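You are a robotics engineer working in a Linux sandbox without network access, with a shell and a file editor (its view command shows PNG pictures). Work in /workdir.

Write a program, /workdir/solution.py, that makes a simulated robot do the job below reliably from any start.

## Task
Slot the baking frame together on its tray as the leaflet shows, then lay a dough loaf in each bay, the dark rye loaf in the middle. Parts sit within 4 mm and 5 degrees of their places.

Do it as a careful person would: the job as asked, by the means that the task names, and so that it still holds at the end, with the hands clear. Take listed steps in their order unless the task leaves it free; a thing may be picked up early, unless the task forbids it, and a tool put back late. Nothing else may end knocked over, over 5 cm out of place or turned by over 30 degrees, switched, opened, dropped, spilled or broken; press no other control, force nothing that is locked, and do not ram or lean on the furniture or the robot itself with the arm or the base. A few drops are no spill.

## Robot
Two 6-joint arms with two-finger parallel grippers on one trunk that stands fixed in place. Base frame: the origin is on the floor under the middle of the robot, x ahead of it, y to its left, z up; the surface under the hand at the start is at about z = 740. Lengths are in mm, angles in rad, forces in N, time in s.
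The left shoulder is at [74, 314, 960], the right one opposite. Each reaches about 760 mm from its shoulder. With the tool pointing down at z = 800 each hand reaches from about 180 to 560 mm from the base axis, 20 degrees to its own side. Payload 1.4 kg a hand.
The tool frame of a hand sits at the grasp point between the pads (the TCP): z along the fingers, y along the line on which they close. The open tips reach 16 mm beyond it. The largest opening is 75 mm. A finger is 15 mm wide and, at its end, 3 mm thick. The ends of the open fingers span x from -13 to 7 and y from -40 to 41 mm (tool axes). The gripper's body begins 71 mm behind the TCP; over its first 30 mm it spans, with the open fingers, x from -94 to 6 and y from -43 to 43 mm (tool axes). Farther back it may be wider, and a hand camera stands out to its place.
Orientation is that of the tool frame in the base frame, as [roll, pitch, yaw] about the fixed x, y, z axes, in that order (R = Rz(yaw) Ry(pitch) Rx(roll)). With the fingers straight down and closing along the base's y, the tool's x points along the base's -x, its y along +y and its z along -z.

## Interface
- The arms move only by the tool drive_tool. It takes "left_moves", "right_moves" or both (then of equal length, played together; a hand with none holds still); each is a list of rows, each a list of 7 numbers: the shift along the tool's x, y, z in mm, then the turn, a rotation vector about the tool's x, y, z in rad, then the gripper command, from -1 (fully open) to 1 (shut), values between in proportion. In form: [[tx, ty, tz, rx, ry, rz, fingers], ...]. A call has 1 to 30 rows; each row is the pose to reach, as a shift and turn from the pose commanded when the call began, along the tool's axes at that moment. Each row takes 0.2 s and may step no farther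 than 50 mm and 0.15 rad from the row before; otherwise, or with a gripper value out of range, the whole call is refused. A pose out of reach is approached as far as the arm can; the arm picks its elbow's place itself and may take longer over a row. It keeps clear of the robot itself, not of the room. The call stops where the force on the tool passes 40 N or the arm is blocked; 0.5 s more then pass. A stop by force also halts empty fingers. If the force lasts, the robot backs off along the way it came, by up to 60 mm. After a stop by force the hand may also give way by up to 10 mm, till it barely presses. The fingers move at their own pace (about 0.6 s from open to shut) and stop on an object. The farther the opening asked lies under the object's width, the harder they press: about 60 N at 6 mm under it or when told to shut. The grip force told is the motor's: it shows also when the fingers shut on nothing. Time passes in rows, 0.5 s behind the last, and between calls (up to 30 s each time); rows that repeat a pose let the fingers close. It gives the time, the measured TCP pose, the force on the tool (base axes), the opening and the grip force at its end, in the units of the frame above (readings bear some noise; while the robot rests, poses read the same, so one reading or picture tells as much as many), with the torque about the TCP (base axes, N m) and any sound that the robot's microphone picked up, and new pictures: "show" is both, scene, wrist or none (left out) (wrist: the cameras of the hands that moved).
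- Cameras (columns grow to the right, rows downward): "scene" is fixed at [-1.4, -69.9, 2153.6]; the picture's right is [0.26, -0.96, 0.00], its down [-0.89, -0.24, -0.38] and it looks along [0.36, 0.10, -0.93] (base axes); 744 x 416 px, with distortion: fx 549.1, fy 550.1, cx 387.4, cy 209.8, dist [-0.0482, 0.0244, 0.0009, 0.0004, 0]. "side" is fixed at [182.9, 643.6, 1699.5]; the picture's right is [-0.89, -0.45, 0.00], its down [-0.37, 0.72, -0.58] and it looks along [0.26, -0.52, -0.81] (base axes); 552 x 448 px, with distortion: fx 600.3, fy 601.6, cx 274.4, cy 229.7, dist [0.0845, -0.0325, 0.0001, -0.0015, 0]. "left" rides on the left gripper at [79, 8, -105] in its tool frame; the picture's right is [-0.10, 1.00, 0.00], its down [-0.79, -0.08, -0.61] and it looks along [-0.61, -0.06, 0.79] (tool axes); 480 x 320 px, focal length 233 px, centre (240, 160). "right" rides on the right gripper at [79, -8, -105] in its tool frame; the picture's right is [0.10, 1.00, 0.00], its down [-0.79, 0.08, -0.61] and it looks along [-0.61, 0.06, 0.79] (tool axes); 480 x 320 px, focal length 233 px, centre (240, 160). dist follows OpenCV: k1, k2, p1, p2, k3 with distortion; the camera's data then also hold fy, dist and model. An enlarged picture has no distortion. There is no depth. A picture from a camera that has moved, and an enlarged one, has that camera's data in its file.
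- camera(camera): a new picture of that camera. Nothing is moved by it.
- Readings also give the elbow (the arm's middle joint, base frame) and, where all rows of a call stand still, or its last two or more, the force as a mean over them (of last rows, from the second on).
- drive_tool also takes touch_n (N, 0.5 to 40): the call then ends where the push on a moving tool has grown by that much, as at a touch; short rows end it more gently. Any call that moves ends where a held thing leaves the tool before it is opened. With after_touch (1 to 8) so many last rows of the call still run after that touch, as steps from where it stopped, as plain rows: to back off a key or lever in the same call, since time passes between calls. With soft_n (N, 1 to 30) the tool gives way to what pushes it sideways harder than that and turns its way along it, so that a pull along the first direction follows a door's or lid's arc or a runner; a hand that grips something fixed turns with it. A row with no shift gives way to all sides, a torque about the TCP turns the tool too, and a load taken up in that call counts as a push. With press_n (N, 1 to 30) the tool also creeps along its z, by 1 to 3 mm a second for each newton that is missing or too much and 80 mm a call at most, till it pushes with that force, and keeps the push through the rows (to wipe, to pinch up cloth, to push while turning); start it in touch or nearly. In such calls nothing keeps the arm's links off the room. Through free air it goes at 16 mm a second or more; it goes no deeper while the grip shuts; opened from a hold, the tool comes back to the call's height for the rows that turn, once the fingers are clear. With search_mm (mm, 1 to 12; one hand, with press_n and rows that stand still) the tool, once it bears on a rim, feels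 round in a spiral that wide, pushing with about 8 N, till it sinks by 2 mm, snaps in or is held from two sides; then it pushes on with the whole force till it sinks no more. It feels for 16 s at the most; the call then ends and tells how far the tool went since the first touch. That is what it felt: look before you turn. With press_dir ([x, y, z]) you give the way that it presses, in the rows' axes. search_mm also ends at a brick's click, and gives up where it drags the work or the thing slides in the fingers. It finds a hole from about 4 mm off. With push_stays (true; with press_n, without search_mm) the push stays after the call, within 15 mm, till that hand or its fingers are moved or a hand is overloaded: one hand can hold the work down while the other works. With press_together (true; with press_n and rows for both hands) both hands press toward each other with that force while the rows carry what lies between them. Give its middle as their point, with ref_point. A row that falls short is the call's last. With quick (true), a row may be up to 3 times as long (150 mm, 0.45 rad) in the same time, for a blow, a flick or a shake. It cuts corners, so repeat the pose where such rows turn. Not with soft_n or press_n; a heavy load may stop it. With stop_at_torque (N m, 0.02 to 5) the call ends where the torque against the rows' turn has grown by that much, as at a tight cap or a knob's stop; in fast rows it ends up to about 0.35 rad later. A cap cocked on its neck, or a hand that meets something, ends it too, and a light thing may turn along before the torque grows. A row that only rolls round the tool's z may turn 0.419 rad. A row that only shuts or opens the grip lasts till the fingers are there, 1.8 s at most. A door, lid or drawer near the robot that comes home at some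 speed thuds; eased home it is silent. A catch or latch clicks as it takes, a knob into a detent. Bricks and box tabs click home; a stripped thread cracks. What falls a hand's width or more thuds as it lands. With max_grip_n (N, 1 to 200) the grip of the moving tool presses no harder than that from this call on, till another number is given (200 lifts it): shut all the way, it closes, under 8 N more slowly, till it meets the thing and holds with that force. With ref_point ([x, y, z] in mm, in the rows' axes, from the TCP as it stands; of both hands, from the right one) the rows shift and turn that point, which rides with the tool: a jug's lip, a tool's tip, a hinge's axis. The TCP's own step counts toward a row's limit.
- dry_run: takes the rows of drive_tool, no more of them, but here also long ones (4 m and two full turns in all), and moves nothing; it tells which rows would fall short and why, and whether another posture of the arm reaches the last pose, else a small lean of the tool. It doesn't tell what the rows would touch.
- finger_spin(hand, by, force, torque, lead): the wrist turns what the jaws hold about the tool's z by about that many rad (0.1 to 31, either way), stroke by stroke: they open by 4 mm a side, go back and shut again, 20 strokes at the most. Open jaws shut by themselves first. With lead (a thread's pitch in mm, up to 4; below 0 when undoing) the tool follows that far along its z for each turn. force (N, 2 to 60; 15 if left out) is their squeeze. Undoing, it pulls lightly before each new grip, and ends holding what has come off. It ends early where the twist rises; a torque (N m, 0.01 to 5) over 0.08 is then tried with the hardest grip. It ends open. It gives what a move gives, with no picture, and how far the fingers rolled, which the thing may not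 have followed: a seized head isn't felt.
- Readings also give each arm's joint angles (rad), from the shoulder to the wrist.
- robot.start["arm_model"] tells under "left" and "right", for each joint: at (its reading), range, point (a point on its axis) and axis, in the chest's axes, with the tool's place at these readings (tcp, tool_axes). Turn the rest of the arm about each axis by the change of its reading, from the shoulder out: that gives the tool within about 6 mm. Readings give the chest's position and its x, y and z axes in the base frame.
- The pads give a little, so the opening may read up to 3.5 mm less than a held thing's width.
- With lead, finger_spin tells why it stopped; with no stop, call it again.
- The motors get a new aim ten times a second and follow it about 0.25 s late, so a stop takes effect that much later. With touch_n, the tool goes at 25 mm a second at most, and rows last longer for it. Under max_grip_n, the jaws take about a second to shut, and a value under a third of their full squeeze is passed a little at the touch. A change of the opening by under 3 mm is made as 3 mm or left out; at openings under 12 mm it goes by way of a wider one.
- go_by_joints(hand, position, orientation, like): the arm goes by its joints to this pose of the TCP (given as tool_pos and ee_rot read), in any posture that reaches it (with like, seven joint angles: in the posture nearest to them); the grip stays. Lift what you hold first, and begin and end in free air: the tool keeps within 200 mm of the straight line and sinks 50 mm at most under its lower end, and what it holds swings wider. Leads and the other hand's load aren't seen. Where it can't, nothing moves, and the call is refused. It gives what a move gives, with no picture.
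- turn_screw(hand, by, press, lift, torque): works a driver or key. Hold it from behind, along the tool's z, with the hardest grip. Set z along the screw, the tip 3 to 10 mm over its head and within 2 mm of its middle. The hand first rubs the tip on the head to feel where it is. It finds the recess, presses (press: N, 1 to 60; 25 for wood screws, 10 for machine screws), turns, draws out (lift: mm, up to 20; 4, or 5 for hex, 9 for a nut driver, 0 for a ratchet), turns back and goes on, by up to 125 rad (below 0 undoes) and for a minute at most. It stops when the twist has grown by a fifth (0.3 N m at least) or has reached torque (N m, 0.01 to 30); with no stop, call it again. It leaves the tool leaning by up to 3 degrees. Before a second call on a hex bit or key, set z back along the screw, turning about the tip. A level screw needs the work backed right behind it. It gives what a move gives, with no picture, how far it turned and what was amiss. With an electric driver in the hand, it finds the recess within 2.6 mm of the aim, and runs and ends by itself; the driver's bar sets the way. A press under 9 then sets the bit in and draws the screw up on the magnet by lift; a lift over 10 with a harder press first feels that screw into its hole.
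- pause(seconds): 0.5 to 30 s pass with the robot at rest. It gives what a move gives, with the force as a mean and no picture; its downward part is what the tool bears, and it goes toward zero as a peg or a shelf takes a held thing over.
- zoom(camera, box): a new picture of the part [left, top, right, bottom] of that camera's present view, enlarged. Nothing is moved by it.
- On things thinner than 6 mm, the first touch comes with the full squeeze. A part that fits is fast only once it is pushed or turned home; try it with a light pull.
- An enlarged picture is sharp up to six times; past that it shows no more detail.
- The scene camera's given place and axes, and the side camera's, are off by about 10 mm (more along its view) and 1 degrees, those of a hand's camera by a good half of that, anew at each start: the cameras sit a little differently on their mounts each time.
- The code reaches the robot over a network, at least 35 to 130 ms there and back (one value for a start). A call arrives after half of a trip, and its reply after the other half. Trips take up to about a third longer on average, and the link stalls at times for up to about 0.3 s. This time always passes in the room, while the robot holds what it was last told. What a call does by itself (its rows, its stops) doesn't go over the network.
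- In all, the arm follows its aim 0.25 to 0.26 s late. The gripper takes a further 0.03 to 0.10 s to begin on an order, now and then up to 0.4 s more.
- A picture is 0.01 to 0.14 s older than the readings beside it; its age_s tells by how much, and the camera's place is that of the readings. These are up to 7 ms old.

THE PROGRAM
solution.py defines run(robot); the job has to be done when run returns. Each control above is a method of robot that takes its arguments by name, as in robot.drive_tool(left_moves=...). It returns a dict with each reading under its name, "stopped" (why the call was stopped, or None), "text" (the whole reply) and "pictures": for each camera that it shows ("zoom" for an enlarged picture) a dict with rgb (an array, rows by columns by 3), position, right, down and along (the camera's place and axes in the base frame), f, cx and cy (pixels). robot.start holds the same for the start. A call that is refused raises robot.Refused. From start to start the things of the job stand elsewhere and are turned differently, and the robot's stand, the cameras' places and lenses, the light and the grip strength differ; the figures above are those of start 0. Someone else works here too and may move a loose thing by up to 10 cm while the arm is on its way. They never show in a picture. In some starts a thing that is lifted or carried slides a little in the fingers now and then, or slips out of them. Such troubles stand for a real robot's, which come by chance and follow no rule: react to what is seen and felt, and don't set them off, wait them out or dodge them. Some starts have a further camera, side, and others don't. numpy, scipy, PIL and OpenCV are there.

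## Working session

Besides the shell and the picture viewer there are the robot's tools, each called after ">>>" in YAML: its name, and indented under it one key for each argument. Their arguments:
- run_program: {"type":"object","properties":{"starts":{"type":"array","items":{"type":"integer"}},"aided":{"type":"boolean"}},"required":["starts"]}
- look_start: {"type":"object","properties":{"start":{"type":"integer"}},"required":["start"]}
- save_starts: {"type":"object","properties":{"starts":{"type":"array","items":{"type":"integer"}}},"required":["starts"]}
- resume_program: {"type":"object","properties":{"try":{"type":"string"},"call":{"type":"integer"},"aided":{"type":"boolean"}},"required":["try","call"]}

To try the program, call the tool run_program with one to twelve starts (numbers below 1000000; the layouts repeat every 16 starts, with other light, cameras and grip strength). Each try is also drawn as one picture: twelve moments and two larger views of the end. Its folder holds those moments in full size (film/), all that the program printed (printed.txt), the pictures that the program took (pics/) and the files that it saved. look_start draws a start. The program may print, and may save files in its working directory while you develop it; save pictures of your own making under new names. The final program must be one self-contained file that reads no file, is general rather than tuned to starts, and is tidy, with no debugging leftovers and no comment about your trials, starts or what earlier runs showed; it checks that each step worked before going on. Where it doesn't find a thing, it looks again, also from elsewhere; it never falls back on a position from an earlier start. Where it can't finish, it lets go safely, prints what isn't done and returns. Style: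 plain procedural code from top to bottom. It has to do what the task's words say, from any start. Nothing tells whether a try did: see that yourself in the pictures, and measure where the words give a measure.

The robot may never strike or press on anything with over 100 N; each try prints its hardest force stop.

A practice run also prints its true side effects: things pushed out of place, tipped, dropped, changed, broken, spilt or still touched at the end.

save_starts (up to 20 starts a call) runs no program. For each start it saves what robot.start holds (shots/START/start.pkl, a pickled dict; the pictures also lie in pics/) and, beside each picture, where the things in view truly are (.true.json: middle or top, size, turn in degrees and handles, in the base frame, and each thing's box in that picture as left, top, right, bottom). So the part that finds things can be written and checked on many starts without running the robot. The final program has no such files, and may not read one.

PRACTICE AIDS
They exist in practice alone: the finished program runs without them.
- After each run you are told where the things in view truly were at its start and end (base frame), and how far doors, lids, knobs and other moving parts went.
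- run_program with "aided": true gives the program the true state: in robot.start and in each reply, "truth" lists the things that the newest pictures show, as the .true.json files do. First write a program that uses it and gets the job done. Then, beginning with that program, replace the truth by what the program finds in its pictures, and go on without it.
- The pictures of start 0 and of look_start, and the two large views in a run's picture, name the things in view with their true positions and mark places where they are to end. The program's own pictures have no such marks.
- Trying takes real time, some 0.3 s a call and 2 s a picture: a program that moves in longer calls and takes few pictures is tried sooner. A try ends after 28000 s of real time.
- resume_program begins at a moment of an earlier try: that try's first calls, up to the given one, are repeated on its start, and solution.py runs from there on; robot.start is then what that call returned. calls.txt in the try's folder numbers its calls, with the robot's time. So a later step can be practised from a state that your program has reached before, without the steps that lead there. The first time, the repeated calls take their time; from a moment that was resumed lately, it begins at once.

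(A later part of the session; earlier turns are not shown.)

```bash
cd /workdir && wc -l dev/p*.py && cat dev/p1.py dev/p3.py
```

```text
  207 dev/p1.py
  242 dev/p2.py
  171 dev/p3.py
  224 dev/p4.py
  334 dev/p5.py
  130 dev/p6.py
  429 dev/p7.py
 1737 total
"""Slots the baking frame together on its tray and lays a loaf in each bay.

Edge models of the tray, the boards, the loaves and the fingers are fitted to the pictures. That tells
where the things are, where each hand truly is, and how a part lies in the fingers. Units: mm and rad.
"""
import itertools

import cv2
import numpy as np
from scipy.spatial.transform import Rotation

SIDE = {"left": 1, "right": -1}
DEG = np.pi / 180
UP = np.array([0.0, 0.0, 1.0])
TABLE = 740.0
WORK_MIDDLE = np.array([440.0, 0.0, TABLE])
TRAY_SIZE = (334.0, 197.0, 16.0)
TRAY_FLOOR = 4.0
LOAF_SIZE = (98.3, 52.4, 37.8)
PLANK_HEIGHT = 12.0
THICK, HEIGHT = 12.0, 55.0
LENGTH = {"long": 312.0, "cross": 175.0}
SLOTS = {"long": (-132.0, -44.0, 44.0, 132.0), "cross": (-63.5, 63.5)}
SLOT_WIDTH, SLOT_DEPTH, LEAD_WIDTH, LEAD_DEPTH = 13.0, 28.0, 2.5, 5.0
LOAVES = ("rye", "white")
WEIGHT = {"long": 1.15, "cross": 0.65, "rye": 1.2, "white": 1.2}
OPEN = 75.0


# ---------------------------------------------------------------- frames

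def turn(vector):
    return cv2.Rodrigues(np.asarray(vector, float))[0]


def turn_vector(R):
    return Rotation.from_matrix(R).as_rotvec()


def frame(place=(0, 0, 0), R=np.eye(3)):
    T = np.eye(4)
    T[:3, :3], T[:3, 3] = R, place
    return T


def upright(x, y, z, yaw):
    return frame((x, y, z), turn(UP * yaw))


def inverse(T):
    return frame(-T[:3, :3].T @ T[:3, 3], T[:3, :3].T)


def apply(T, points):
    return np.asarray(points, float) @ T[:3, :3].T + T[:3, 3]


def nudge(T, step):
    """T after a shift and a turn along its own axes."""
    return T @ frame(step[:3], turn(step[3:]))


def step_between(A, B):
    D = inverse(A) @ B
    return np.r_[D[:3, 3], turn_vector(D[:3, :3])]


def yaw_of(T):
    return np.arctan2(T[1, 0], T[0, 0])


def unit(v):
    return v / np.maximum(np.linalg.norm(v, axis=-1, keepdims=True), 1e-9)


def spread(shift, angle):
    """Covariance of a pose from its deviations in mm and degrees, one for all axes or one each."""
    return np.diag(np.r_[np.ones(3) * shift, np.ones(3) * angle * DEG] ** 2)


def node(T, cov, parent=None, **more):
    """A pose that pictures can correct: a thing, a camera or a hand. T is relative to the parent."""
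    return dict(T=T, cov=cov, parent=parent, **more)


def lineage(n):
    return [] if n is None else [n] + lineage(n["parent"])


def placed(n):
    return n["T"] if n["parent"] is None else placed(n["parent"]) @ n["T"]


# ---------------------------------------------------------------- shapes

def box(xs, ys, zs):
    return np.array(list(itertools.product(xs, ys, zs)), float)


def faces_of(blocks):
    """The six outward planes (normal, offset) of each eight-cornered block."""
    blocks = np.asarray(blocks, float).reshape(-1, 8, 3)
    quads = blocks[:, [[0, 1, 3, 2], [4, 5, 7, 6], [0, 1, 5, 4], [2, 3, 7, 6], [0, 2, 6, 4], [1, 3, 7, 5]]]
    normals = unit(np.cross(quads[:, :, 2] - quads[:, :, 0], quads[:, :, 3] - quads[:, :, 1]))
    normals *= np.sign(np.sum(normals * (quads.mean(2) - blocks.mean(1)[:, None]), 2))[..., None]
    return normals, np.einsum("bfk,bck->bfc", normals, blocks).max(2)


def edge_samples(edges, spacing=3.0):
    """Rows of (point, direction, the normals of both faces) along the edges (start, end, normal, normal)."""
    rows = []
    for a, b, first, second in np.array(edges, float):
        count = max(1, round(np.linalg.norm(b - a) / spacing) - 1)
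        rows += [(a + (b - a) * (k + 1) / (count + 1), unit(b - a), first, second) for k in range(count)]
    return np.array(rows)


def board_shape(kind):
    """A standing board along x, with its origin under its middle; a cross board has its slots below."""
    half, w, t = LENGTH[kind] / 2, SLOT_WIDTH / 2, THICK / 2
    outline = [(half, 0), (-half, 0), (-half, HEIGHT)]
    for x in SLOTS[kind]:
        flank = [(w + LEAD_WIDTH, HEIGHT), (w, HEIGHT - LEAD_DEPTH), (w, HEIGHT - SLOT_DEPTH)]
        outline += [(x - a, z) for a, z in flank] + [(x + a, z) for a, z in flank[::-1]]
    outline = np.array([(x, 0, z) for x, z in outline + [(half, HEIGHT)]], float)
    cuts = [-half] + [x + s * w for x in SLOTS[kind] for s in (-1, 1)] + [half]
    blocks = np.array([box((-half, half), (-t, t), (0, HEIGHT - SLOT_DEPTH))]
                      + [box(xs, (-t, t), (HEIGHT - SLOT_DEPTH, HEIGHT)) for xs in zip(cuts[::2], cuts[1::2])])
    if kind == "cross":
        outline, blocks = outline[::-1] * (1, 1, -1) + UP * HEIGHT, blocks * (1, 1, -1) + UP * HEIGHT
    side = np.array([0.0, 1.0, 0.0])
    following = np.roll(outline, -1, 0)
    normals = unit(np.cross(following - outline, side))
    edges = []
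    for a, b, normal, before in zip(outline, following, normals, np.roll(normals, 1, 0)):
        edges += [(a + s * t * side, b + s * t * side, normal, s * side) for s in (-1, 1)]
        if before @ (b - a) < 0:
            edges.append((a - t * side, a + t * side, normal, before))
    return dict(edges=edge_samples(edges), blocks=blocks, colour="wood", size=np.array([2 * half, THICK, HEIGHT]))


def tray_shape():
    a, b, h = TRAY_SIZE[0] / 2, TRAY_SIZE[1] / 2, TRAY_SIZE[2]
    arc = np.linspace(0, np.pi / 2, 4)
    hull = [(sx * (a - 8 + r * np.cos(t)), sy * (b - 8 + r * np.sin(t)), z) for sx in (-1, 1) for sy in (-1, 1)
            for t in arc for r, z in ((0.5, 0), (4.2, 1), (7, 3.8), (8, 7.5), (8, h - 1.5), (7, h))]
    blocks = [box((3 - a, a - 3), (3 - b, b - 3), (2, TRAY_FLOOR - 1))]
    for s in (-1, 1):
        blocks += [box((s * (a - 4), s * (a - 2)), (4 - b, b - 4), (3, h)),
                   box((4 - a, a - 4), (s * (b - 4), s * (b - 2)), (3, h))]
    return dict(hull=np.array(hull), blocks=np.array(blocks), colour="dark", size=np.array(TRAY_SIZE), trust=0.4, rough=0.7)


def loaf_shape(colour, p=2.5, q=2.3, belly=14.8):
    """A rounded loaf along x, with its origin under its middle; it is widest at the height of its belly."""
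    around, up = np.meshgrid(np.arange(48) * np.pi / 24, np.linspace(-1.4, 1.4, 21))
    rays = np.stack([np.cos(around) * np.cos(up), np.sin(around) * np.cos(up), np.sin(up)], -1).reshape(-1, 3)
    x, y, z = abs(rays.T)
    x, y, z = rays.T / ((x ** p + y ** p) ** (q / p) + z ** q) ** (1 / q)
    length, width, height = LOAF_SIZE
    hull = np.stack([x * length / 2, y * width / 2, np.maximum(belly + z * np.where(z > 0, height - belly, 20), 0)], 1)
    core = box((-34, 34), (-17, 17), (7, 29))
    return dict(hull=hull, blocks=core[None], colour=colour, size=np.array(LOAF_SIZE), trust=0.35, rough=1.3)


def outline_samples(line, eye, spacing=3.0):
    """Edge samples along a line that shows as an outline from the eye, with the thing on its left."""
    travel = np.r_[0, np.cumsum(np.linalg.norm(np.cross(np.diff(line, axis=0), unit(eye - line[1:])), axis=1))]
    stops = np.arange(spacing / 2, travel[-1] - 1, spacing)
    points, before, after = (np.stack([np.interp(stops + d, travel, c) for c in line.T], 1) for d in (0, -1, 1))
    sight = unit(eye - points)
    outward = unit(np.cross(after - before, sight))
    return np.stack([points, np.cross(sight, outward), unit(outward + sight), unit(outward - sight)], 1)


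def hull_outline(hull, eye):
    back = unit(eye - np.clip(eye, hull.min(0), hull.max(0)) + 1e-6)
    right = np.linalg.svd(back[None])[2][1]
    flat = (hull - eye) @ np.array([right, np.cross(back, right)]).T / np.maximum((eye - hull) @ back, 1)[:, None]
    rim = cv2.convexHull((1000 * flat).astype(np.float32), returnPoints=False)[:, 0]
    return outline_samples(hull[np.r_[rim, rim[0]]], eye)


def finger_shape(side, camera_side):
    """The finger on one side of the tool's y, in the tool's axes from its pad. The camera's side carries a rack."""
    line = [(-43, 0.2, -36.1), (-8.3, 0.1, 15), (4.6, 0, 15.7), (5.7, 2.5, 15.4), (5.7, 7.4, -11.7), (6, 13.7, -27.3),
            (6.2, 23, -50)]
    if side == camera_side:
        line += [(3.8, 24.6, -57.3), (3.6, 24.9, -68.8), (-7.8, 25.4, -68.5)]
    else:
        line += [(7.1, 24.7, -61.8), (-13.9, 24.3, -62.1)]
    edges = outline_samples((np.array(line) * (1, side, 1))[::-side], np.array([79.0, -30.0 * side, -105.0]), 2.0)
    return dict(edges=edges, blocks=np.zeros((0, 8, 3)), colour="dark")


def gripper_blocks(width):
    """Nine blocks that enclose the fingers and the palm, and one for the motor, in the tool's axes."""
    sections = [(16, -8, 2.5), (-12, -27, 7.5), (-27, -37, 14), (-50, -55, 23), (-71, -92, 26)]
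    fingers = [[(6 if front else back, side * (width / 2 + thick * outer), z)
                for front in (0, 1) for outer in (0, 1) for z, back, thick in pair]
               for side in (-1, 1) for pair in zip(sections, sections[1:])]
    return np.array(fingers + [box((-94, 7), (-48, 48), (-101, -63)), box((-80, -8), (-36, 36), (-200, -101))])


SHAPES = {"long": board_shape("long"), "cross": board_shape("cross"), "tray": tray_shape(),
          "white": loaf_shape("white"), "rye": loaf_shape("rye")}
HAND_CAMERA = box((62, 98), (-24, 24), (-124, -88))


# ---------------------------------------------------------------- arm kinematics

JOINTS = [0, 1, 3, 4, 5, 6]
SQUARE = np.array([0, 0, 1, 1, 1, 0]) * np.pi / 2
AXES = np.eye(3)[[2, 1, 1, 1, 0, 2]]
TOOL_DOWN = np.diag([-1.0, 1.0, -1.0])

# How the joints trail their command at the usual load (N m), and how that grows with each N m beyond it.
USUAL_LOAD = np.array([0.0, 9.8, 4.6, 0.4, 0.07, 0.0])
DEAD_BAND = np.array([5.5, 24.0, 13.0, 10.0, 11.0, 9.5]) * 1e-3
BAND_GROWTH = np.array([0.0, 3.8, 1.0, 5.0, 15.0, 0.0]) * 1e-3
SAG = np.array([0.0, -2.5, -3.5, 0.0, 0.0, 0.0]) * 1e-3
SAG_GROWTH = np.array([0.0, -2.1, -1.2, 0.0, 0.0, 0.0]) * 1e-3
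STIFFNESS = np.array([80.0, 80.0, 80.0, 10.0, 10.0, 10.0])
STEP_SCATTER = np.array([1.0, 3.5, 4.0, 1.6, 1.6, 2.0]) * 1e-3


def about(axis, point, angle):
    R = turn(axis * angle)
    return frame(point - R @ point, R)


def arm_geometry(start, hand):
    """The arm in its square posture (upper arm up, forearm ahead, tool down), from which its angles are counted."""
    model = start["arm_model"][hand]
    T, points, signs = np.eye(4), [], []
    for j, square, usual in zip(JOINTS, SQUARE, AXES):
        axis, point = unit(np.array(model["axis"][j], float)), np.array(model["point"][j], float)
        points.append(apply(T, point))
        signs.append(np.sign(usual @ T[:3, :3] @ axis))
        T = T @ about(axis, point, square - model["at"][j])
    points, signs = np.array(points), np.array(signs)
    limits = np.sort((np.array(model["range"])[JOINTS] - SQUARE[:, None]) * signs[:, None], 1)
    chest = frame(start["chest position"], Rotation.from_matrix(np.array(start["chest axes"]).T).as_matrix())
    return dict(hand=hand, points=points, signs=signs, limits=limits, chest=chest,
                square_tool=frame(apply(T, model["tcp"]), TOOL_DOWN))


def links(arm, angles):
    """The tool's pose, and a point and the direction of each joint's axis."""
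    T, points, axes = arm["chest"], [], []
    for axis, point, angle in zip(AXES, arm["points"], angles):
        points.append(apply(T, point))
        axes.append(T[:3, :3] @ axis)
        T = T @ about(axis, point, angle)
    return T @ arm["square_tool"], np.array(points), np.array(axes)


def joint_rates(T, points, axes):
    """How the tool shifts and turns, in its own axes, with a turn about each axis."""
    return np.vstack([(np.cross(axes, T[:3, 3] - points) @ T[:3, :3]).T, (axes @ T[:3, :3]).T])


def levers(at, points, axes):
    """The torque about each joint, in N m, of one newton that hangs at that point."""
    return np.sum(np.cross(UP, at - points) * axes, 1) / 1000


def joint_loads(T, points, axes):
    """The torque of the arm's own weight about each joint, in N m."""
    weights = [(1, 10, points[1:3].mean(0)), (2, 10, points[2:4].mean(0)), (3, 4, points[4]),
               (5, 9, apply(T, (-35, 0, -110)))]
    return sum(weight * levers(at, points, axes) * (np.arange(6) <= link) for link, weight, at in weights)


def solve_angles(arm, poses):
    """Joint angles for one or many tool poses, and the room left to a joint's limit or a stretched elbow."""
    T = inverse(arm["chest"]) @ poses
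    base, shoulder, elbow, wrist, swivel, roll = arm["points"]
    centre = apply(inverse(arm["square_tool"]), (roll[0], roll[1], swivel[2]))
    W = T[..., :3, :3] @ centre + T[..., :3, 3] - base
    swing = np.arctan2(W[..., 1], W[..., 0])
    ahead = np.stack([np.cos(swing), np.sin(swing), 0 * swing], -1)
    aside = np.cross(UP, ahead)
    x, y, z = (T[..., :3, k] for k in range(3))
    pitch = np.arctan2(-np.sum(z * ahead, -1), -z[..., 2])
    sway = np.arcsin(np.clip(np.sum(z * aside, -1), -1, 1))
    spin = np.arctan2(-np.sum(x * aside, -1), np.sum(y * aside, -1))
    drop = wrist[2] - swivel[2]
    out = np.hypot(W[..., 0], W[..., 1]) + drop * np.sin(pitch) - (shoulder - base)[0]
    high = W[..., 2] + drop * np.cos(pitch) - (shoulder - base)[2]
    upper, fore = np.linalg.norm(elbow - shoulder), np.linalg.norm(wrist - elbow)
    stretch = (out ** 2 + high ** 2 - upper ** 2 - fore ** 2) / (2 * upper * fore)
    bend = np.arccos(np.clip(stretch, -1, 1))
    lift = np.arctan2(out, high) - np.arctan2(fore * np.sin(bend), upper + fore * np.cos(bend))
    fold = bend - np.arctan2(*(wrist - elbow)[[0, 2]])
    angles = np.stack([swing, lift, fold, pitch - lift - fold, sway, spin], -1)
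    room = np.minimum(angles - arm["limits"][:, 0], arm["limits"][:, 1] - angles).min(-1)
    return angles, np.minimum(room, 0.5 * (bend - 0.3) - np.maximum(stretch - 1, 0))


def read_angles(arm, reply):
    """The joint readings, refined by the finer reading of the tool's place."""
    angles = (np.array(reply[arm["hand"] + "_joint angles"])[JOINTS] - SQUARE) * arm["signs"]
    T, points, axes = links(arm, angles)
    J = np.cross(axes, T[:3, 3] - points).T
    return angles + J.T @ np.linalg.solve(J @ J.T + 150.0 ** 2 * np.eye(3), reply[arm["hand"] + "_tool_pos"] - T[:3, 3])


# ---------------------------------------------------------------- where the hand truly is

# The arm's errors: its stand (shift, turn), the tool (shift, turn), joint offsets, give under load, backlash.
ERROR_SPREAD = np.r_[[12, 12, 6], [0.012] * 3, [1] * 3, [0.004] * 3, [0.02] * 6, [0.001] * 3, [0.015] * 3, 0.0015]
TOOL_ERROR = slice(6, 12)


def error_rates(arm, angles):
    """The tool's pose as read at these angles, and how each of the arm's errors shifts and turns it."""
    T, points, axes = links(arm, angles)
    J = joint_rates(T, points, axes)
    stand = np.hstack([np.eye(6)[:, :3] @ T[:3, :3].T, joint_rates(T, np.tile(WORK_MIDDLE, (3, 1)), np.eye(3))])
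    return T, np.hstack([stand, np.eye(6), J, J * joint_loads(T, points, axes), J @ arm["way"][:, None]])


def true_pose(arm, angles):
    T, rates = error_rates(arm, angles)
    return nudge(T, rates @ arm["error"])


def angles_for(arm, pose):
    """The joint readings at which the tool truly has this pose, and the room left to the arm's limits."""
    angles, room = solve_angles(arm, pose)
    for _ in range(3):
        angles, room = solve_angles(arm, pose @ inverse(nudge(np.eye(4), error_rates(arm, angles)[1] @ arm["error"])))
    return angles, room


def expect_tool(arm):
    """Sets the tool's node to what the readings and the errors learnt so far tell."""
    rates = error_rates(arm, arm["angles"])[1]
    arm["tool"].update(T=true_pose(arm, arm["angles"]), cov=rates @ arm["error_cov"] @ rates.T + spread(0.25, 0.06))


def learn_errors(arm, seen_cov):
    """Takes the tool's node, as the pictures corrected it, into the arm's errors."""
    rates = error_rates(arm, arm["angles"])[1]
    gain = arm["error_cov"] @ rates.T @ np.linalg.inv(arm["tool"]["cov"])
    arm["error"] = arm["error"] + gain @ step_between(true_pose(arm, arm["angles"]), arm["tool"]["T"])
    arm["error_cov"] = arm["error_cov"] + gain @ (seen_cov - arm["tool"]["cov"]) @ gain.T


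def make_arm(start, hand):
    arm = arm_geometry(start, hand)
    angles, picture = read_angles(arm, start), start["pictures"][hand]
    tool = node(links(arm, angles)[0], None)
    camera = node(inverse(tool["T"]) @ camera_pose(picture), spread((4, 4, 8), 0.35), tool, gains=colour_cast([picture]))
    arm.update(angles=angles, command=angles, anchored=False, way=np.zeros(6), band=DEAD_BAND, sag=SAG, opening=OPEN,
               width=start[hand + "_grip_width"], error=0 * ERROR_SPREAD, error_cov=np.diag(ERROR_SPREAD ** 2),
               tool=tool, camera=camera, held=None)
    return arm


def beam(arm):
    """The robot's own beam, on which the arms stand."""
    place = frame(arm["error"][:3]) @ arm["chest"] @ frame((40, 0, -127))
    return node(place, None, shape=dict(size=np.array([240.0, 840.0, 60.0])))


def arm_blocks(arm):
    """Blocks that enclose the gripper, its camera and the arm's links."""
    blocks = list(apply(arm["tool"]["T"], np.vstack([gripper_blocks(arm["width"]), [HAND_CAMERA]])))
    _, points, axes = links(arm, arm["angles"])
    points = points + arm["error"][:3]
    rod = apply(arm["tool"]["T"], [(80, 0, -115), (-20, 0, -140)])
    for a, b, r in ((*points[0:2], 40), (*points[1:3], 45), (*points[2:4], 55), (*points[3:5], 45), (*rod, 10)):
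        along = unit(b - a)
        across = unit(np.cross(along, axes[1] + 0.01))
        blocks.append(a + box((-r, np.linalg.norm(b - a) + r), (-r, r), (-r, r)) @ [along, across, np.cross(along, across)])
    return blocks
```

```bash
cd /workdir && cat dev/p4.py dev/p6.py
```

```text
# ---------------------------------------------------------------- arm motion

FRAME_TOP = TABLE + TRAY_FLOOR + HEIGHT


def raised(T, height):
    return frame(UP * height) @ T


def backed(tool, height):
    """The tool drawn back along its fingers till it is that much higher."""
    return tool @ frame(UP * height / min(tool[2, 2], -0.5))


def tool_pose(x, y, z, heading, tilt=0.0, lean=0.0):
    """The tool pointing down, its camera behind; tilt swings the tips ahead, lean to the left."""
    return frame((x, y, z), turn(UP * heading) @ turn((lean, 0, 0)) @ turn((0, -tilt, 0)) @ TOOL_DOWN)


def take_readings(arm, reply):
    angles = read_angles(arm, reply)
    arm["error_cov"][TOOL_ERROR, TOOL_ERROR] += spread(0.4, 0.08) * min(1, 0.1 + 3 * abs(angles - arm["angles"]).max())
    arm["way"] = np.where(abs(angles - arm["angles"]) > 0.002, np.sign(angles - arm["angles"]), arm["way"])
    arm.update(angles=angles, width=reply[arm["hand"] + "_grip_width"])
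    expect_tool(arm)
    NOTE(arm, reply)  #DEV


def anchor(world, arm):
    """Commands the pose that the arm has, so that the rows which follow start from a known command."""
    T = links(arm, arm["angles"])[0]
    try:
        reply = world["robot"].go_by_joints(hand=arm["hand"], position=T[:3, 3].tolist(),
                                            orientation=Rotation.from_matrix(T[:3, :3]).as_euler("xyz").tolist(),
                                            like=np.insert(arm["angles"] * arm["signs"] + SQUARE, 2, 0).tolist())
    except world["robot"].Refused:
        return
    arm.update(command=arm["angles"], anchored=True)
    take_readings(arm, reply)


def drive(world, arm, moves, **options):
    """One call of drive_tool. Tells whether it ran to its end; a stop makes both arms forget their commands."""
    reply = world["robot"].drive_tool(**{arm["hand"] + "_moves": moves}, **options)
    take_readings(arm, reply)
    if reply["stopped"]: SAY("STOPPED " + reply["stopped"][:75])  #DEV
    if not reply["stopped"] and abs(arm["command"] - arm["angles"]).max() < 0.12:
        return True
    for halted in world["arms"]:
        take_readings(halted, reply)
        halted.update(command=halted["angles"], anchored=False)
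    return False


def send(world, arm, commands):
    """Drives through a list of joint commands. Tells whether the arm went through all of them."""
    rows = [arm["command"]]
    for command in commands:
        step = step_between(links(arm, rows[-1])[0], links(arm, command)[0])
        count = 1 + int(max(np.linalg.norm(step[:3]) / 40, np.linalg.norm(step[3:]) / 0.12))
        rows += list(np.linspace(rows[-1], command, count + 1)[1:])
    fingers = float(1 - 2 * arm["opening"] / OPEN)
    for first in range(1, len(rows), 30):
        origin, batch = links(arm, arm["command"])[0], rows[first:first + 30]
        arm["command"] = batch[-1]
        if not drive(world, arm, [[*step_between(origin, links(arm, c)[0]).tolist(), fingers] for c in batch]):
            return False
    return True


def lead(arm, angles, way):
    """The command that brings the joints, turning that way, to these angles against friction and weight."""
    T, points, axes = links(arm, angles)
    extra = abs(joint_loads(T, points, axes)) - USUAL_LOAD
    command = angles + arm["sag"] + SAG_GROWTH * extra + way * (arm["band"] + BAND_GROWTH * extra)
    if arm["held"]:
        command -= WEIGHT[arm["held"]["kind"]] * levers(apply(T, key_points(arm).mean(0)), points, axes) / STIFFNESS
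    return np.clip(command, arm["limits"][:, 0] + 0.005, arm["limits"][:, 1] - 0.005)


def follow(world, arm, path, free=True):
    """Goes through a list of joint angles. Where the way is free, it learns how far the joints trail."""
    first = last = arm["angles"]
    way, commands = np.zeros(6), []
    for angles in path:
        way = np.where(abs(angles - last) > 1e-4, np.sign(angles - last), way)
        if not commands:
            commands.append(lead(arm, last, 0.8 * way))
        commands.append(lead(arm, angles, way))
        last = angles
    done = send(world, arm, commands + commands[-1:] * 2)
    if done and free and abs(last - arm["angles"]).max() < 0.025:
        short = np.clip(last - arm["angles"], -0.01, 0.01)
        short *= np.where(abs(arm["angles"] - first) < 0.002, 0.5, 0.25)
        arm["band"] = np.clip(arm["band"] + short * way, 0.4 * DEAD_BAND, 1.8 * DEAD_BAND)
        arm["sag"] = np.clip(arm["sag"] + short * abs(way), SAG - DEAD_BAND, SAG + DEAD_BAND)
    return done


def eased(length, pace):
    """Shares of a way of that length, row by row, with a gentle start and end."""
    t = np.linspace(0, 1, 2 + int(1.5 * length / pace))[1:]
    return t * t * (3 - 2 * t)


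def nearest_angles(arm, pose):
    """Like angles_for, but a pose at the limit of the arm's reach is moved toward the shoulder or away from it."""
    angles, room = angles_for(arm, pose)
    if room > 0.04:
        return angles, room
    outward = unit((pose[:3, 3] - apply(arm["chest"], arm["points"][0])) * (1, 1, 0))
    read = pose @ inverse(true_pose(arm, angles)) @ links(arm, angles)[0]
    angles, rooms = solve_angles(arm, np.array([frame(d * outward) for d in sorted(range(-50, 51), key=abs)]) @ read)
    best = np.minimum(rooms, 0.04).argmax()
    return angles[best], rooms[best]


def slide(world, arm, pose, pace=12, free=True):
    """Moves the tool to the pose in a straight line."""
    start = true_pose(arm, arm["angles"])
    step = step_between(start, pose)
    length = max(np.linalg.norm(step[:3]), 250 * np.linalg.norm(step[3:]))
    path = [nearest_angles(arm, nudge(start, share * step))[0] for share in eased(length, pace)]
    return follow(world, arm, path, free)


def key_points(arm, scale=1.0):
    """In the tool's axes, the corners of what it holds, scaled about its middle, or else of its fingertips."""
    if not arm["held"]:
        return box((-20, 7), (-arm["opening"] / 2, arm["opening"] / 2), (-10, 16))
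    points = corners(arm["held"], arm["held"]["T"])
    return points.mean(0) + scale * (points - points.mean(0))


def aim_points(arm):
    """The points by which the tool is steered. A loaf's place matters more than its turn."""
    return key_points(arm, 0.5 if arm["held"] and is_loaf(arm["held"]) else 1.0)


def miss(arm, pose, upward=0.3):
    """How far the aim points are from where this pose has them; upward is the weight of their height."""
    points = aim_points(arm)
    return np.linalg.norm((apply(pose, points) - apply(arm["tool"]["T"], points)) * (1, 1, upward), axis=1).max()


def settle(world, arm, pose, within, upward=0.3, tries=7, free=True):
    """Nudges joints until the readings put the tool at the pose. The big joints move in jerks, so they are spared.

    Tells whether it is near the pose; from farther off it doesn't try, as something must be in the way.
    """
    choices = np.array(list(itertools.product((0, 1), repeat=6)))[1:]
    for attempt in range(tries):
        expect_tool(arm)
        if not within * (1 + 0.12 * attempt) < miss(arm, pose, upward) < 10:
            break
        T, points, axes = links(arm, arm["angles"])
        keys = aim_points(arm)
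        rates = (np.cross(axes, apply(T, keys)[:, None] - points) * (1, 1, upward)).swapaxes(1, 2).reshape(-1, 6)
        wanted = ((apply(pose, keys) - apply(arm["tool"]["T"], keys)) * (1, 1, upward)).ravel()
        steps = np.array([np.linalg.solve(A.T @ A + 900 * np.eye(6), A.T @ wanted) for A in rates * choices[:, None]])
        costs = np.sum((steps @ rates.T - wanted) ** 2, 1) + choices @ np.sum((rates * STEP_SCATTER) ** 2, 0)
        if not follow(world, arm, [arm["angles"] + steps[costs.argmin()]], free):
            return False
    return miss(arm, pose, upward) < 10


def keep_clear(arm, pose):
    """The pose, moved so that the hand and its load pass over the work and in front of the robot's beam."""
    points = np.vstack([key_points(arm), gripper_blocks(arm["width"]).reshape(-1, 3), HAND_CAMERA])
    pose = raised(pose, max(0, FRAME_TOP + (48 if arm["held"] else 28) - apply(pose, points)[:, 2].min()))
    x, y, z = apply(inverse(beam(arm)["T"]) @ pose, points).T
    front, end, top = corners(beam(arm), np.eye(4)).max(0)
    push = (front + 18 - x) * ramp(abs(y), end + 45, end + 15) * ramp(z, top + 45, top + 15)
    return frame((max(0, push.max()), 0, 0)) @ pose


def rise(world, arm):
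    """Lifts the hand and its load clear of the work. Tells whether they got there."""
    for _ in range(3):
        pose = keep_clear(arm, arm["tool"]["T"])
        if miss(arm, pose, 1) < 9:
            return True
        if not slide(world, arm, pose, free=False) and arm["held"]:
            return False
    return miss(arm, keep_clear(arm, arm["tool"]["T"]), 1) < 22


def travel(world, arm, pose, opening=None):
    """Rises and goes across to the pose, or to above it, with the fingers taking a new opening."""
    for _ in range(1 if arm["held"] else 3):
        if not rise(world, arm):
            return False
        if not arm["anchored"]:
            anchor(world, arm)
        arm["opening"] = opening or arm["opening"]
        first, last = arm["angles"], nearest_angles(arm, keep_clear(arm, pose))[0]
        start, end = true_pose(arm, first)[:3, 3], true_pose(arm, last)[:3, 3]
        path = []
        for share in eased(max(np.linalg.norm(end - start), 250 * abs(last - first).max()), 32):
            plain = true_pose(arm, first + share * (last - first))
            angles, room = nearest_angles(arm, keep_clear(arm, frame(start + share * (end - start), plain[:3, :3])))
            path.append(angles if room > 0 else nearest_angles(arm, keep_clear(arm, plain))[0])
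        if follow(world, arm, path):
            return True
    return False


def set_fingers(world, arm, *openings, **options):
    """Takes the fingers through these openings with the arm at rest."""
    moves = []
    for before, opening in zip((arm["width"],) + openings, openings):
        moves += [[0.0] * 6 + [float(1 - 2 * opening / OPEN)]] * min(7, 3 + int(abs(opening - before) / 8))
    arm["opening"] = openings[-1]
    drive(world, arm, moves, **options)


def park(world, arm):
    """Takes the arm aside, out of the other arm's way and of the fixed cameras' view."""
    side = SIDE[arm["hand"]]
    pose = tool_pose(170, side * 540, TABLE + 230, side * 40 * DEG)
    if miss(arm, pose) > 40:
        travel(world, arm, pose)


# ---------------------------------------------------------------- choosing a grip

BOARD_BITE = 15.0
LOAF_TIPS = 12.0
FINGER_WAIST = (6, 0, -17)  # up to here the fingers, open round a loaf, fit into a bay
HALF_TURN = upright(0, 0, 0, np.pi)


def gripper_points(width):
    """Points on the edges of the fingers, the palm and the camera, in the tool's axes."""
    blocks = np.vstack([gripper_blocks(width)[:9], [HAND_CAMERA]])
    return np.vstack([blocks[:, :4] * (1 - t) + blocks[:, 4:] * t for t in (0, 0.5, 1)]).reshape(-1, 3)


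def board_grip(offset, tilt, lean):
    """The tool in a board's axes before and after the fingers shut; they swing the board into their own plane."""
    height = HEIGHT - BOARD_BITE
    return dict(take=tool_pose(-offset, 0, height * np.cos(lean) + 7 * abs(np.sin(lean)), 0, tilt, lean),
                held=tool_pose(-offset, 0, height, 0, tilt), opening=THICK / np.cos(lean) + 31 * abs(np.tan(lean)) + 14)


def loaf_grip(offset, tilt, lean):
    """The tool in a loaf's axes, with the fingertips just under its belly."""
    height = LOAF_TIPS + 16 * np.cos(tilt) * np.cos(lean) + max(0, 30 * abs(np.sin(lean)) - LOAF_TIPS)
    pose = tool_pose(-offset - 12 * np.sin(tilt), (LOAF_SIZE[2] / 2 - height) * np.tan(lean), height, 0, tilt, lean)
    return dict(take=pose, held=pose, opening=60.0 if lean else 70.0)


def grips_for(kind):
    """The ways to take such a thing, from either end, and what speaks against each."""
    offsets = {"long": (0, 20, -20, 70, 105), "cross": (20, 5, -15, -35, 40)}.get(kind, (4, 9, -3))
    tilts, leans = np.array([0, 8, 16, 24, 32, 39, 45, -8, -16, -24]) * DEG, np.arange(-42, 43, 6) * DEG
    grips = []
    for offset, tilt, lean in itertools.product(offsets, tilts, leans):
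        grip = (loaf_grip if kind in LOAVES else board_grip)(offset, tilt, lean)
        grip["points"] = gripper_points(grip["opening"])
        grip["cost"] = (((offset - offsets[0]) / (4 if kind in LOAVES else 35)) ** 2 + (tilt / 0.35) ** 2
                        + abs(lean) / 0.07 + 8 * (abs(lean) > 0.7))
        grips += [grip, dict(grip, take=HALF_TURN @ grip["take"], held=HALF_TURN @ grip["held"])]
    return {key: np.array([grip[key] for grip in grips]) for key in grips[0]}


GRIPS = {kind: grips_for(kind) for kind in ("long", "cross", "white")}
GRIPS["rye"] = GRIPS["white"]


def stance(thing):
    """The pose in which a thing is taken. How far a loaf has rolled shows too little to go by it."""
    T = thing["T"]
    if not is_loaf(thing):
        return T
    return frame(middle(thing), turn(UP * yaw_of(T)) @ turn((0, -np.arcsin(T[2, 0]), 0))) @ frame(-UP * LOAF_SIZE[2] / 2)


def pose_costs(world, arm, thing, poses, points, least_room=0.07, lift=30):
    """What speaks against each tool pose: little room for the joints, there or that much higher, and things near."""
    read = frame(-arm["error"][:3]) @ poses
    room = np.minimum(solve_angles(arm, read)[1], solve_angles(arm, raised(read, lift))[1] + 0.02)
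    costs = np.where(room > least_room, 4 * ramp(room, 0.25, 0.07) ** 2, np.inf)
    which = np.flatnonzero(room > least_room)
    cloud = np.broadcast_to(points, (len(poses),) + points.shape[-2:])[which] @ poses[which, :3, :3].swapaxes(1, 2)
    cloud += poses[which, None, :3, 3]
    back = poses[which, None, :3, 2] / poses[which, None, 2:3, 2]
    gaps = [cloud[..., 2] - TABLE] + [distance_to(beam(arm), cloud + height * back) - 8 for height in (0, 25, 50)]
    gaps += [distance_to(t, cloud) for t in others_than(world, thing)
             if t["kind"] != "tray" and distance_to(t, poses[:, :3, 3]).min() < 160]
    gap = np.min(gaps, (0, 2), initial=99)
    costs[which] += np.where(gap > -3, 3 * (np.maximum(0, 7 - gap) / 5) ** 2, np.inf)
    return costs


def swing_cost(thing, start, goal):
    return (np.linalg.norm(step_between(start, goal)[3:]) * thing["shape"]["size"][0] / 250) ** 2


def plan_move(world, thing, start, goal, snug=False):
    """The cheapest way for one hand to take the thing at start and put it at goal; its cost is infinite without one.

    A snug goal leaves the fingers just their own room, so the tool may not lean there, nor tilt far.
    """
    grips = GRIPS[thing["kind"]]
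    release = gripper_points(20 if snug else thing["shape"]["size"][1] + 16)
    best = dict(cost=np.inf)
    for arm in world["arms"]:
        taking = grips["cost"] + pose_costs(world, arm, thing, start @ grips["take"], grips["points"])
        if snug:
            taking[(abs(grips["take"][:, 2, :2]) > (np.sin(25 * DEG), 0.01)).any(1)] = np.inf
        which = np.flatnonzero(taking < np.inf)
        for end in (np.eye(4), HALF_TURN)[:2 * len(which)]:
            costs = pose_costs(world, arm, thing, goal @ end @ grips["held"][which], release, lift=65)
            costs += taking[which] + swing_cost(thing, start, goal @ end)
            if costs.min() < best["cost"]:
                best = {key: values[which[costs.argmin()]] for key, values in grips.items()}
                best.update(arm=arm, thing=thing, end=end, cost=costs.min())
    return best


def free_spots(world, thing):
    """Poses at which the thing can be set down on bare table, within the ground on which the things first stood."""
    views = overview(world)
    bare = np.max([from_above(v, evidence_for(v, "table", []), TABLE) for v in views], 0) > 0.6
    ground = np.zeros(bare.shape, np.uint8)
    cv2.fillConvexPoly(ground, cv2.convexHull(((world["ground"] - GRID[0, 0]) / CELL)[:, ::-1].astype(np.int32)), 1)
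    room = CELL * cv2.distanceTransform(cv2.medianBlur(ground * bare, 5), cv2.DIST_L2, 5)
    length, width, _ = thing["shape"]["size"]
    spine = box(np.linspace(width - length, length - width, 9) / 2, (0,), (0,))
    spots = []
    for x, y in GRID[::10, ::10][room[::10, ::10] > width / 2 + 12]:
        for yaw in np.arange(8) * np.pi / 8:
            cells = np.clip((apply(upright(x, y, 0, yaw), spine)[:, :2] - GRID[0, 0]) / CELL, 0, np.array(room.shape) - 1)
            if room[tuple(cells.astype(int).T)].min() > width / 2 + 12:
                spots.append(upright(x, y, TABLE, yaw))
    return [spots[k] for k in np.random.default_rng(0).permutation(len(spots))[:300]]


def plan_detour(world, things, goal):
    """A move to a spot on the table from which one of the things can be taken to the goal with a new grip."""
    snug = is_loaf(things[0])
    spots = free_spots(world, things[0])
    onward = [min(plan_move(world, things[0], spot, goal, snug)["cost"], 30 + np.linalg.norm((spot - goal)[:2, 3]) / 10) for spot in spots]
    best = dict(cost=np.inf)
    for k in np.argsort(onward):
        for thing in things:
            if onward[k] < best["cost"] - 4:
                plan = plan_move(world, thing, stance(thing), spots[k])
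                if plan["cost"] + onward[k] < best["cost"]:
                    best = dict(plan, cost=plan["cost"] + onward[k], spot=spots[k])
    return best
```

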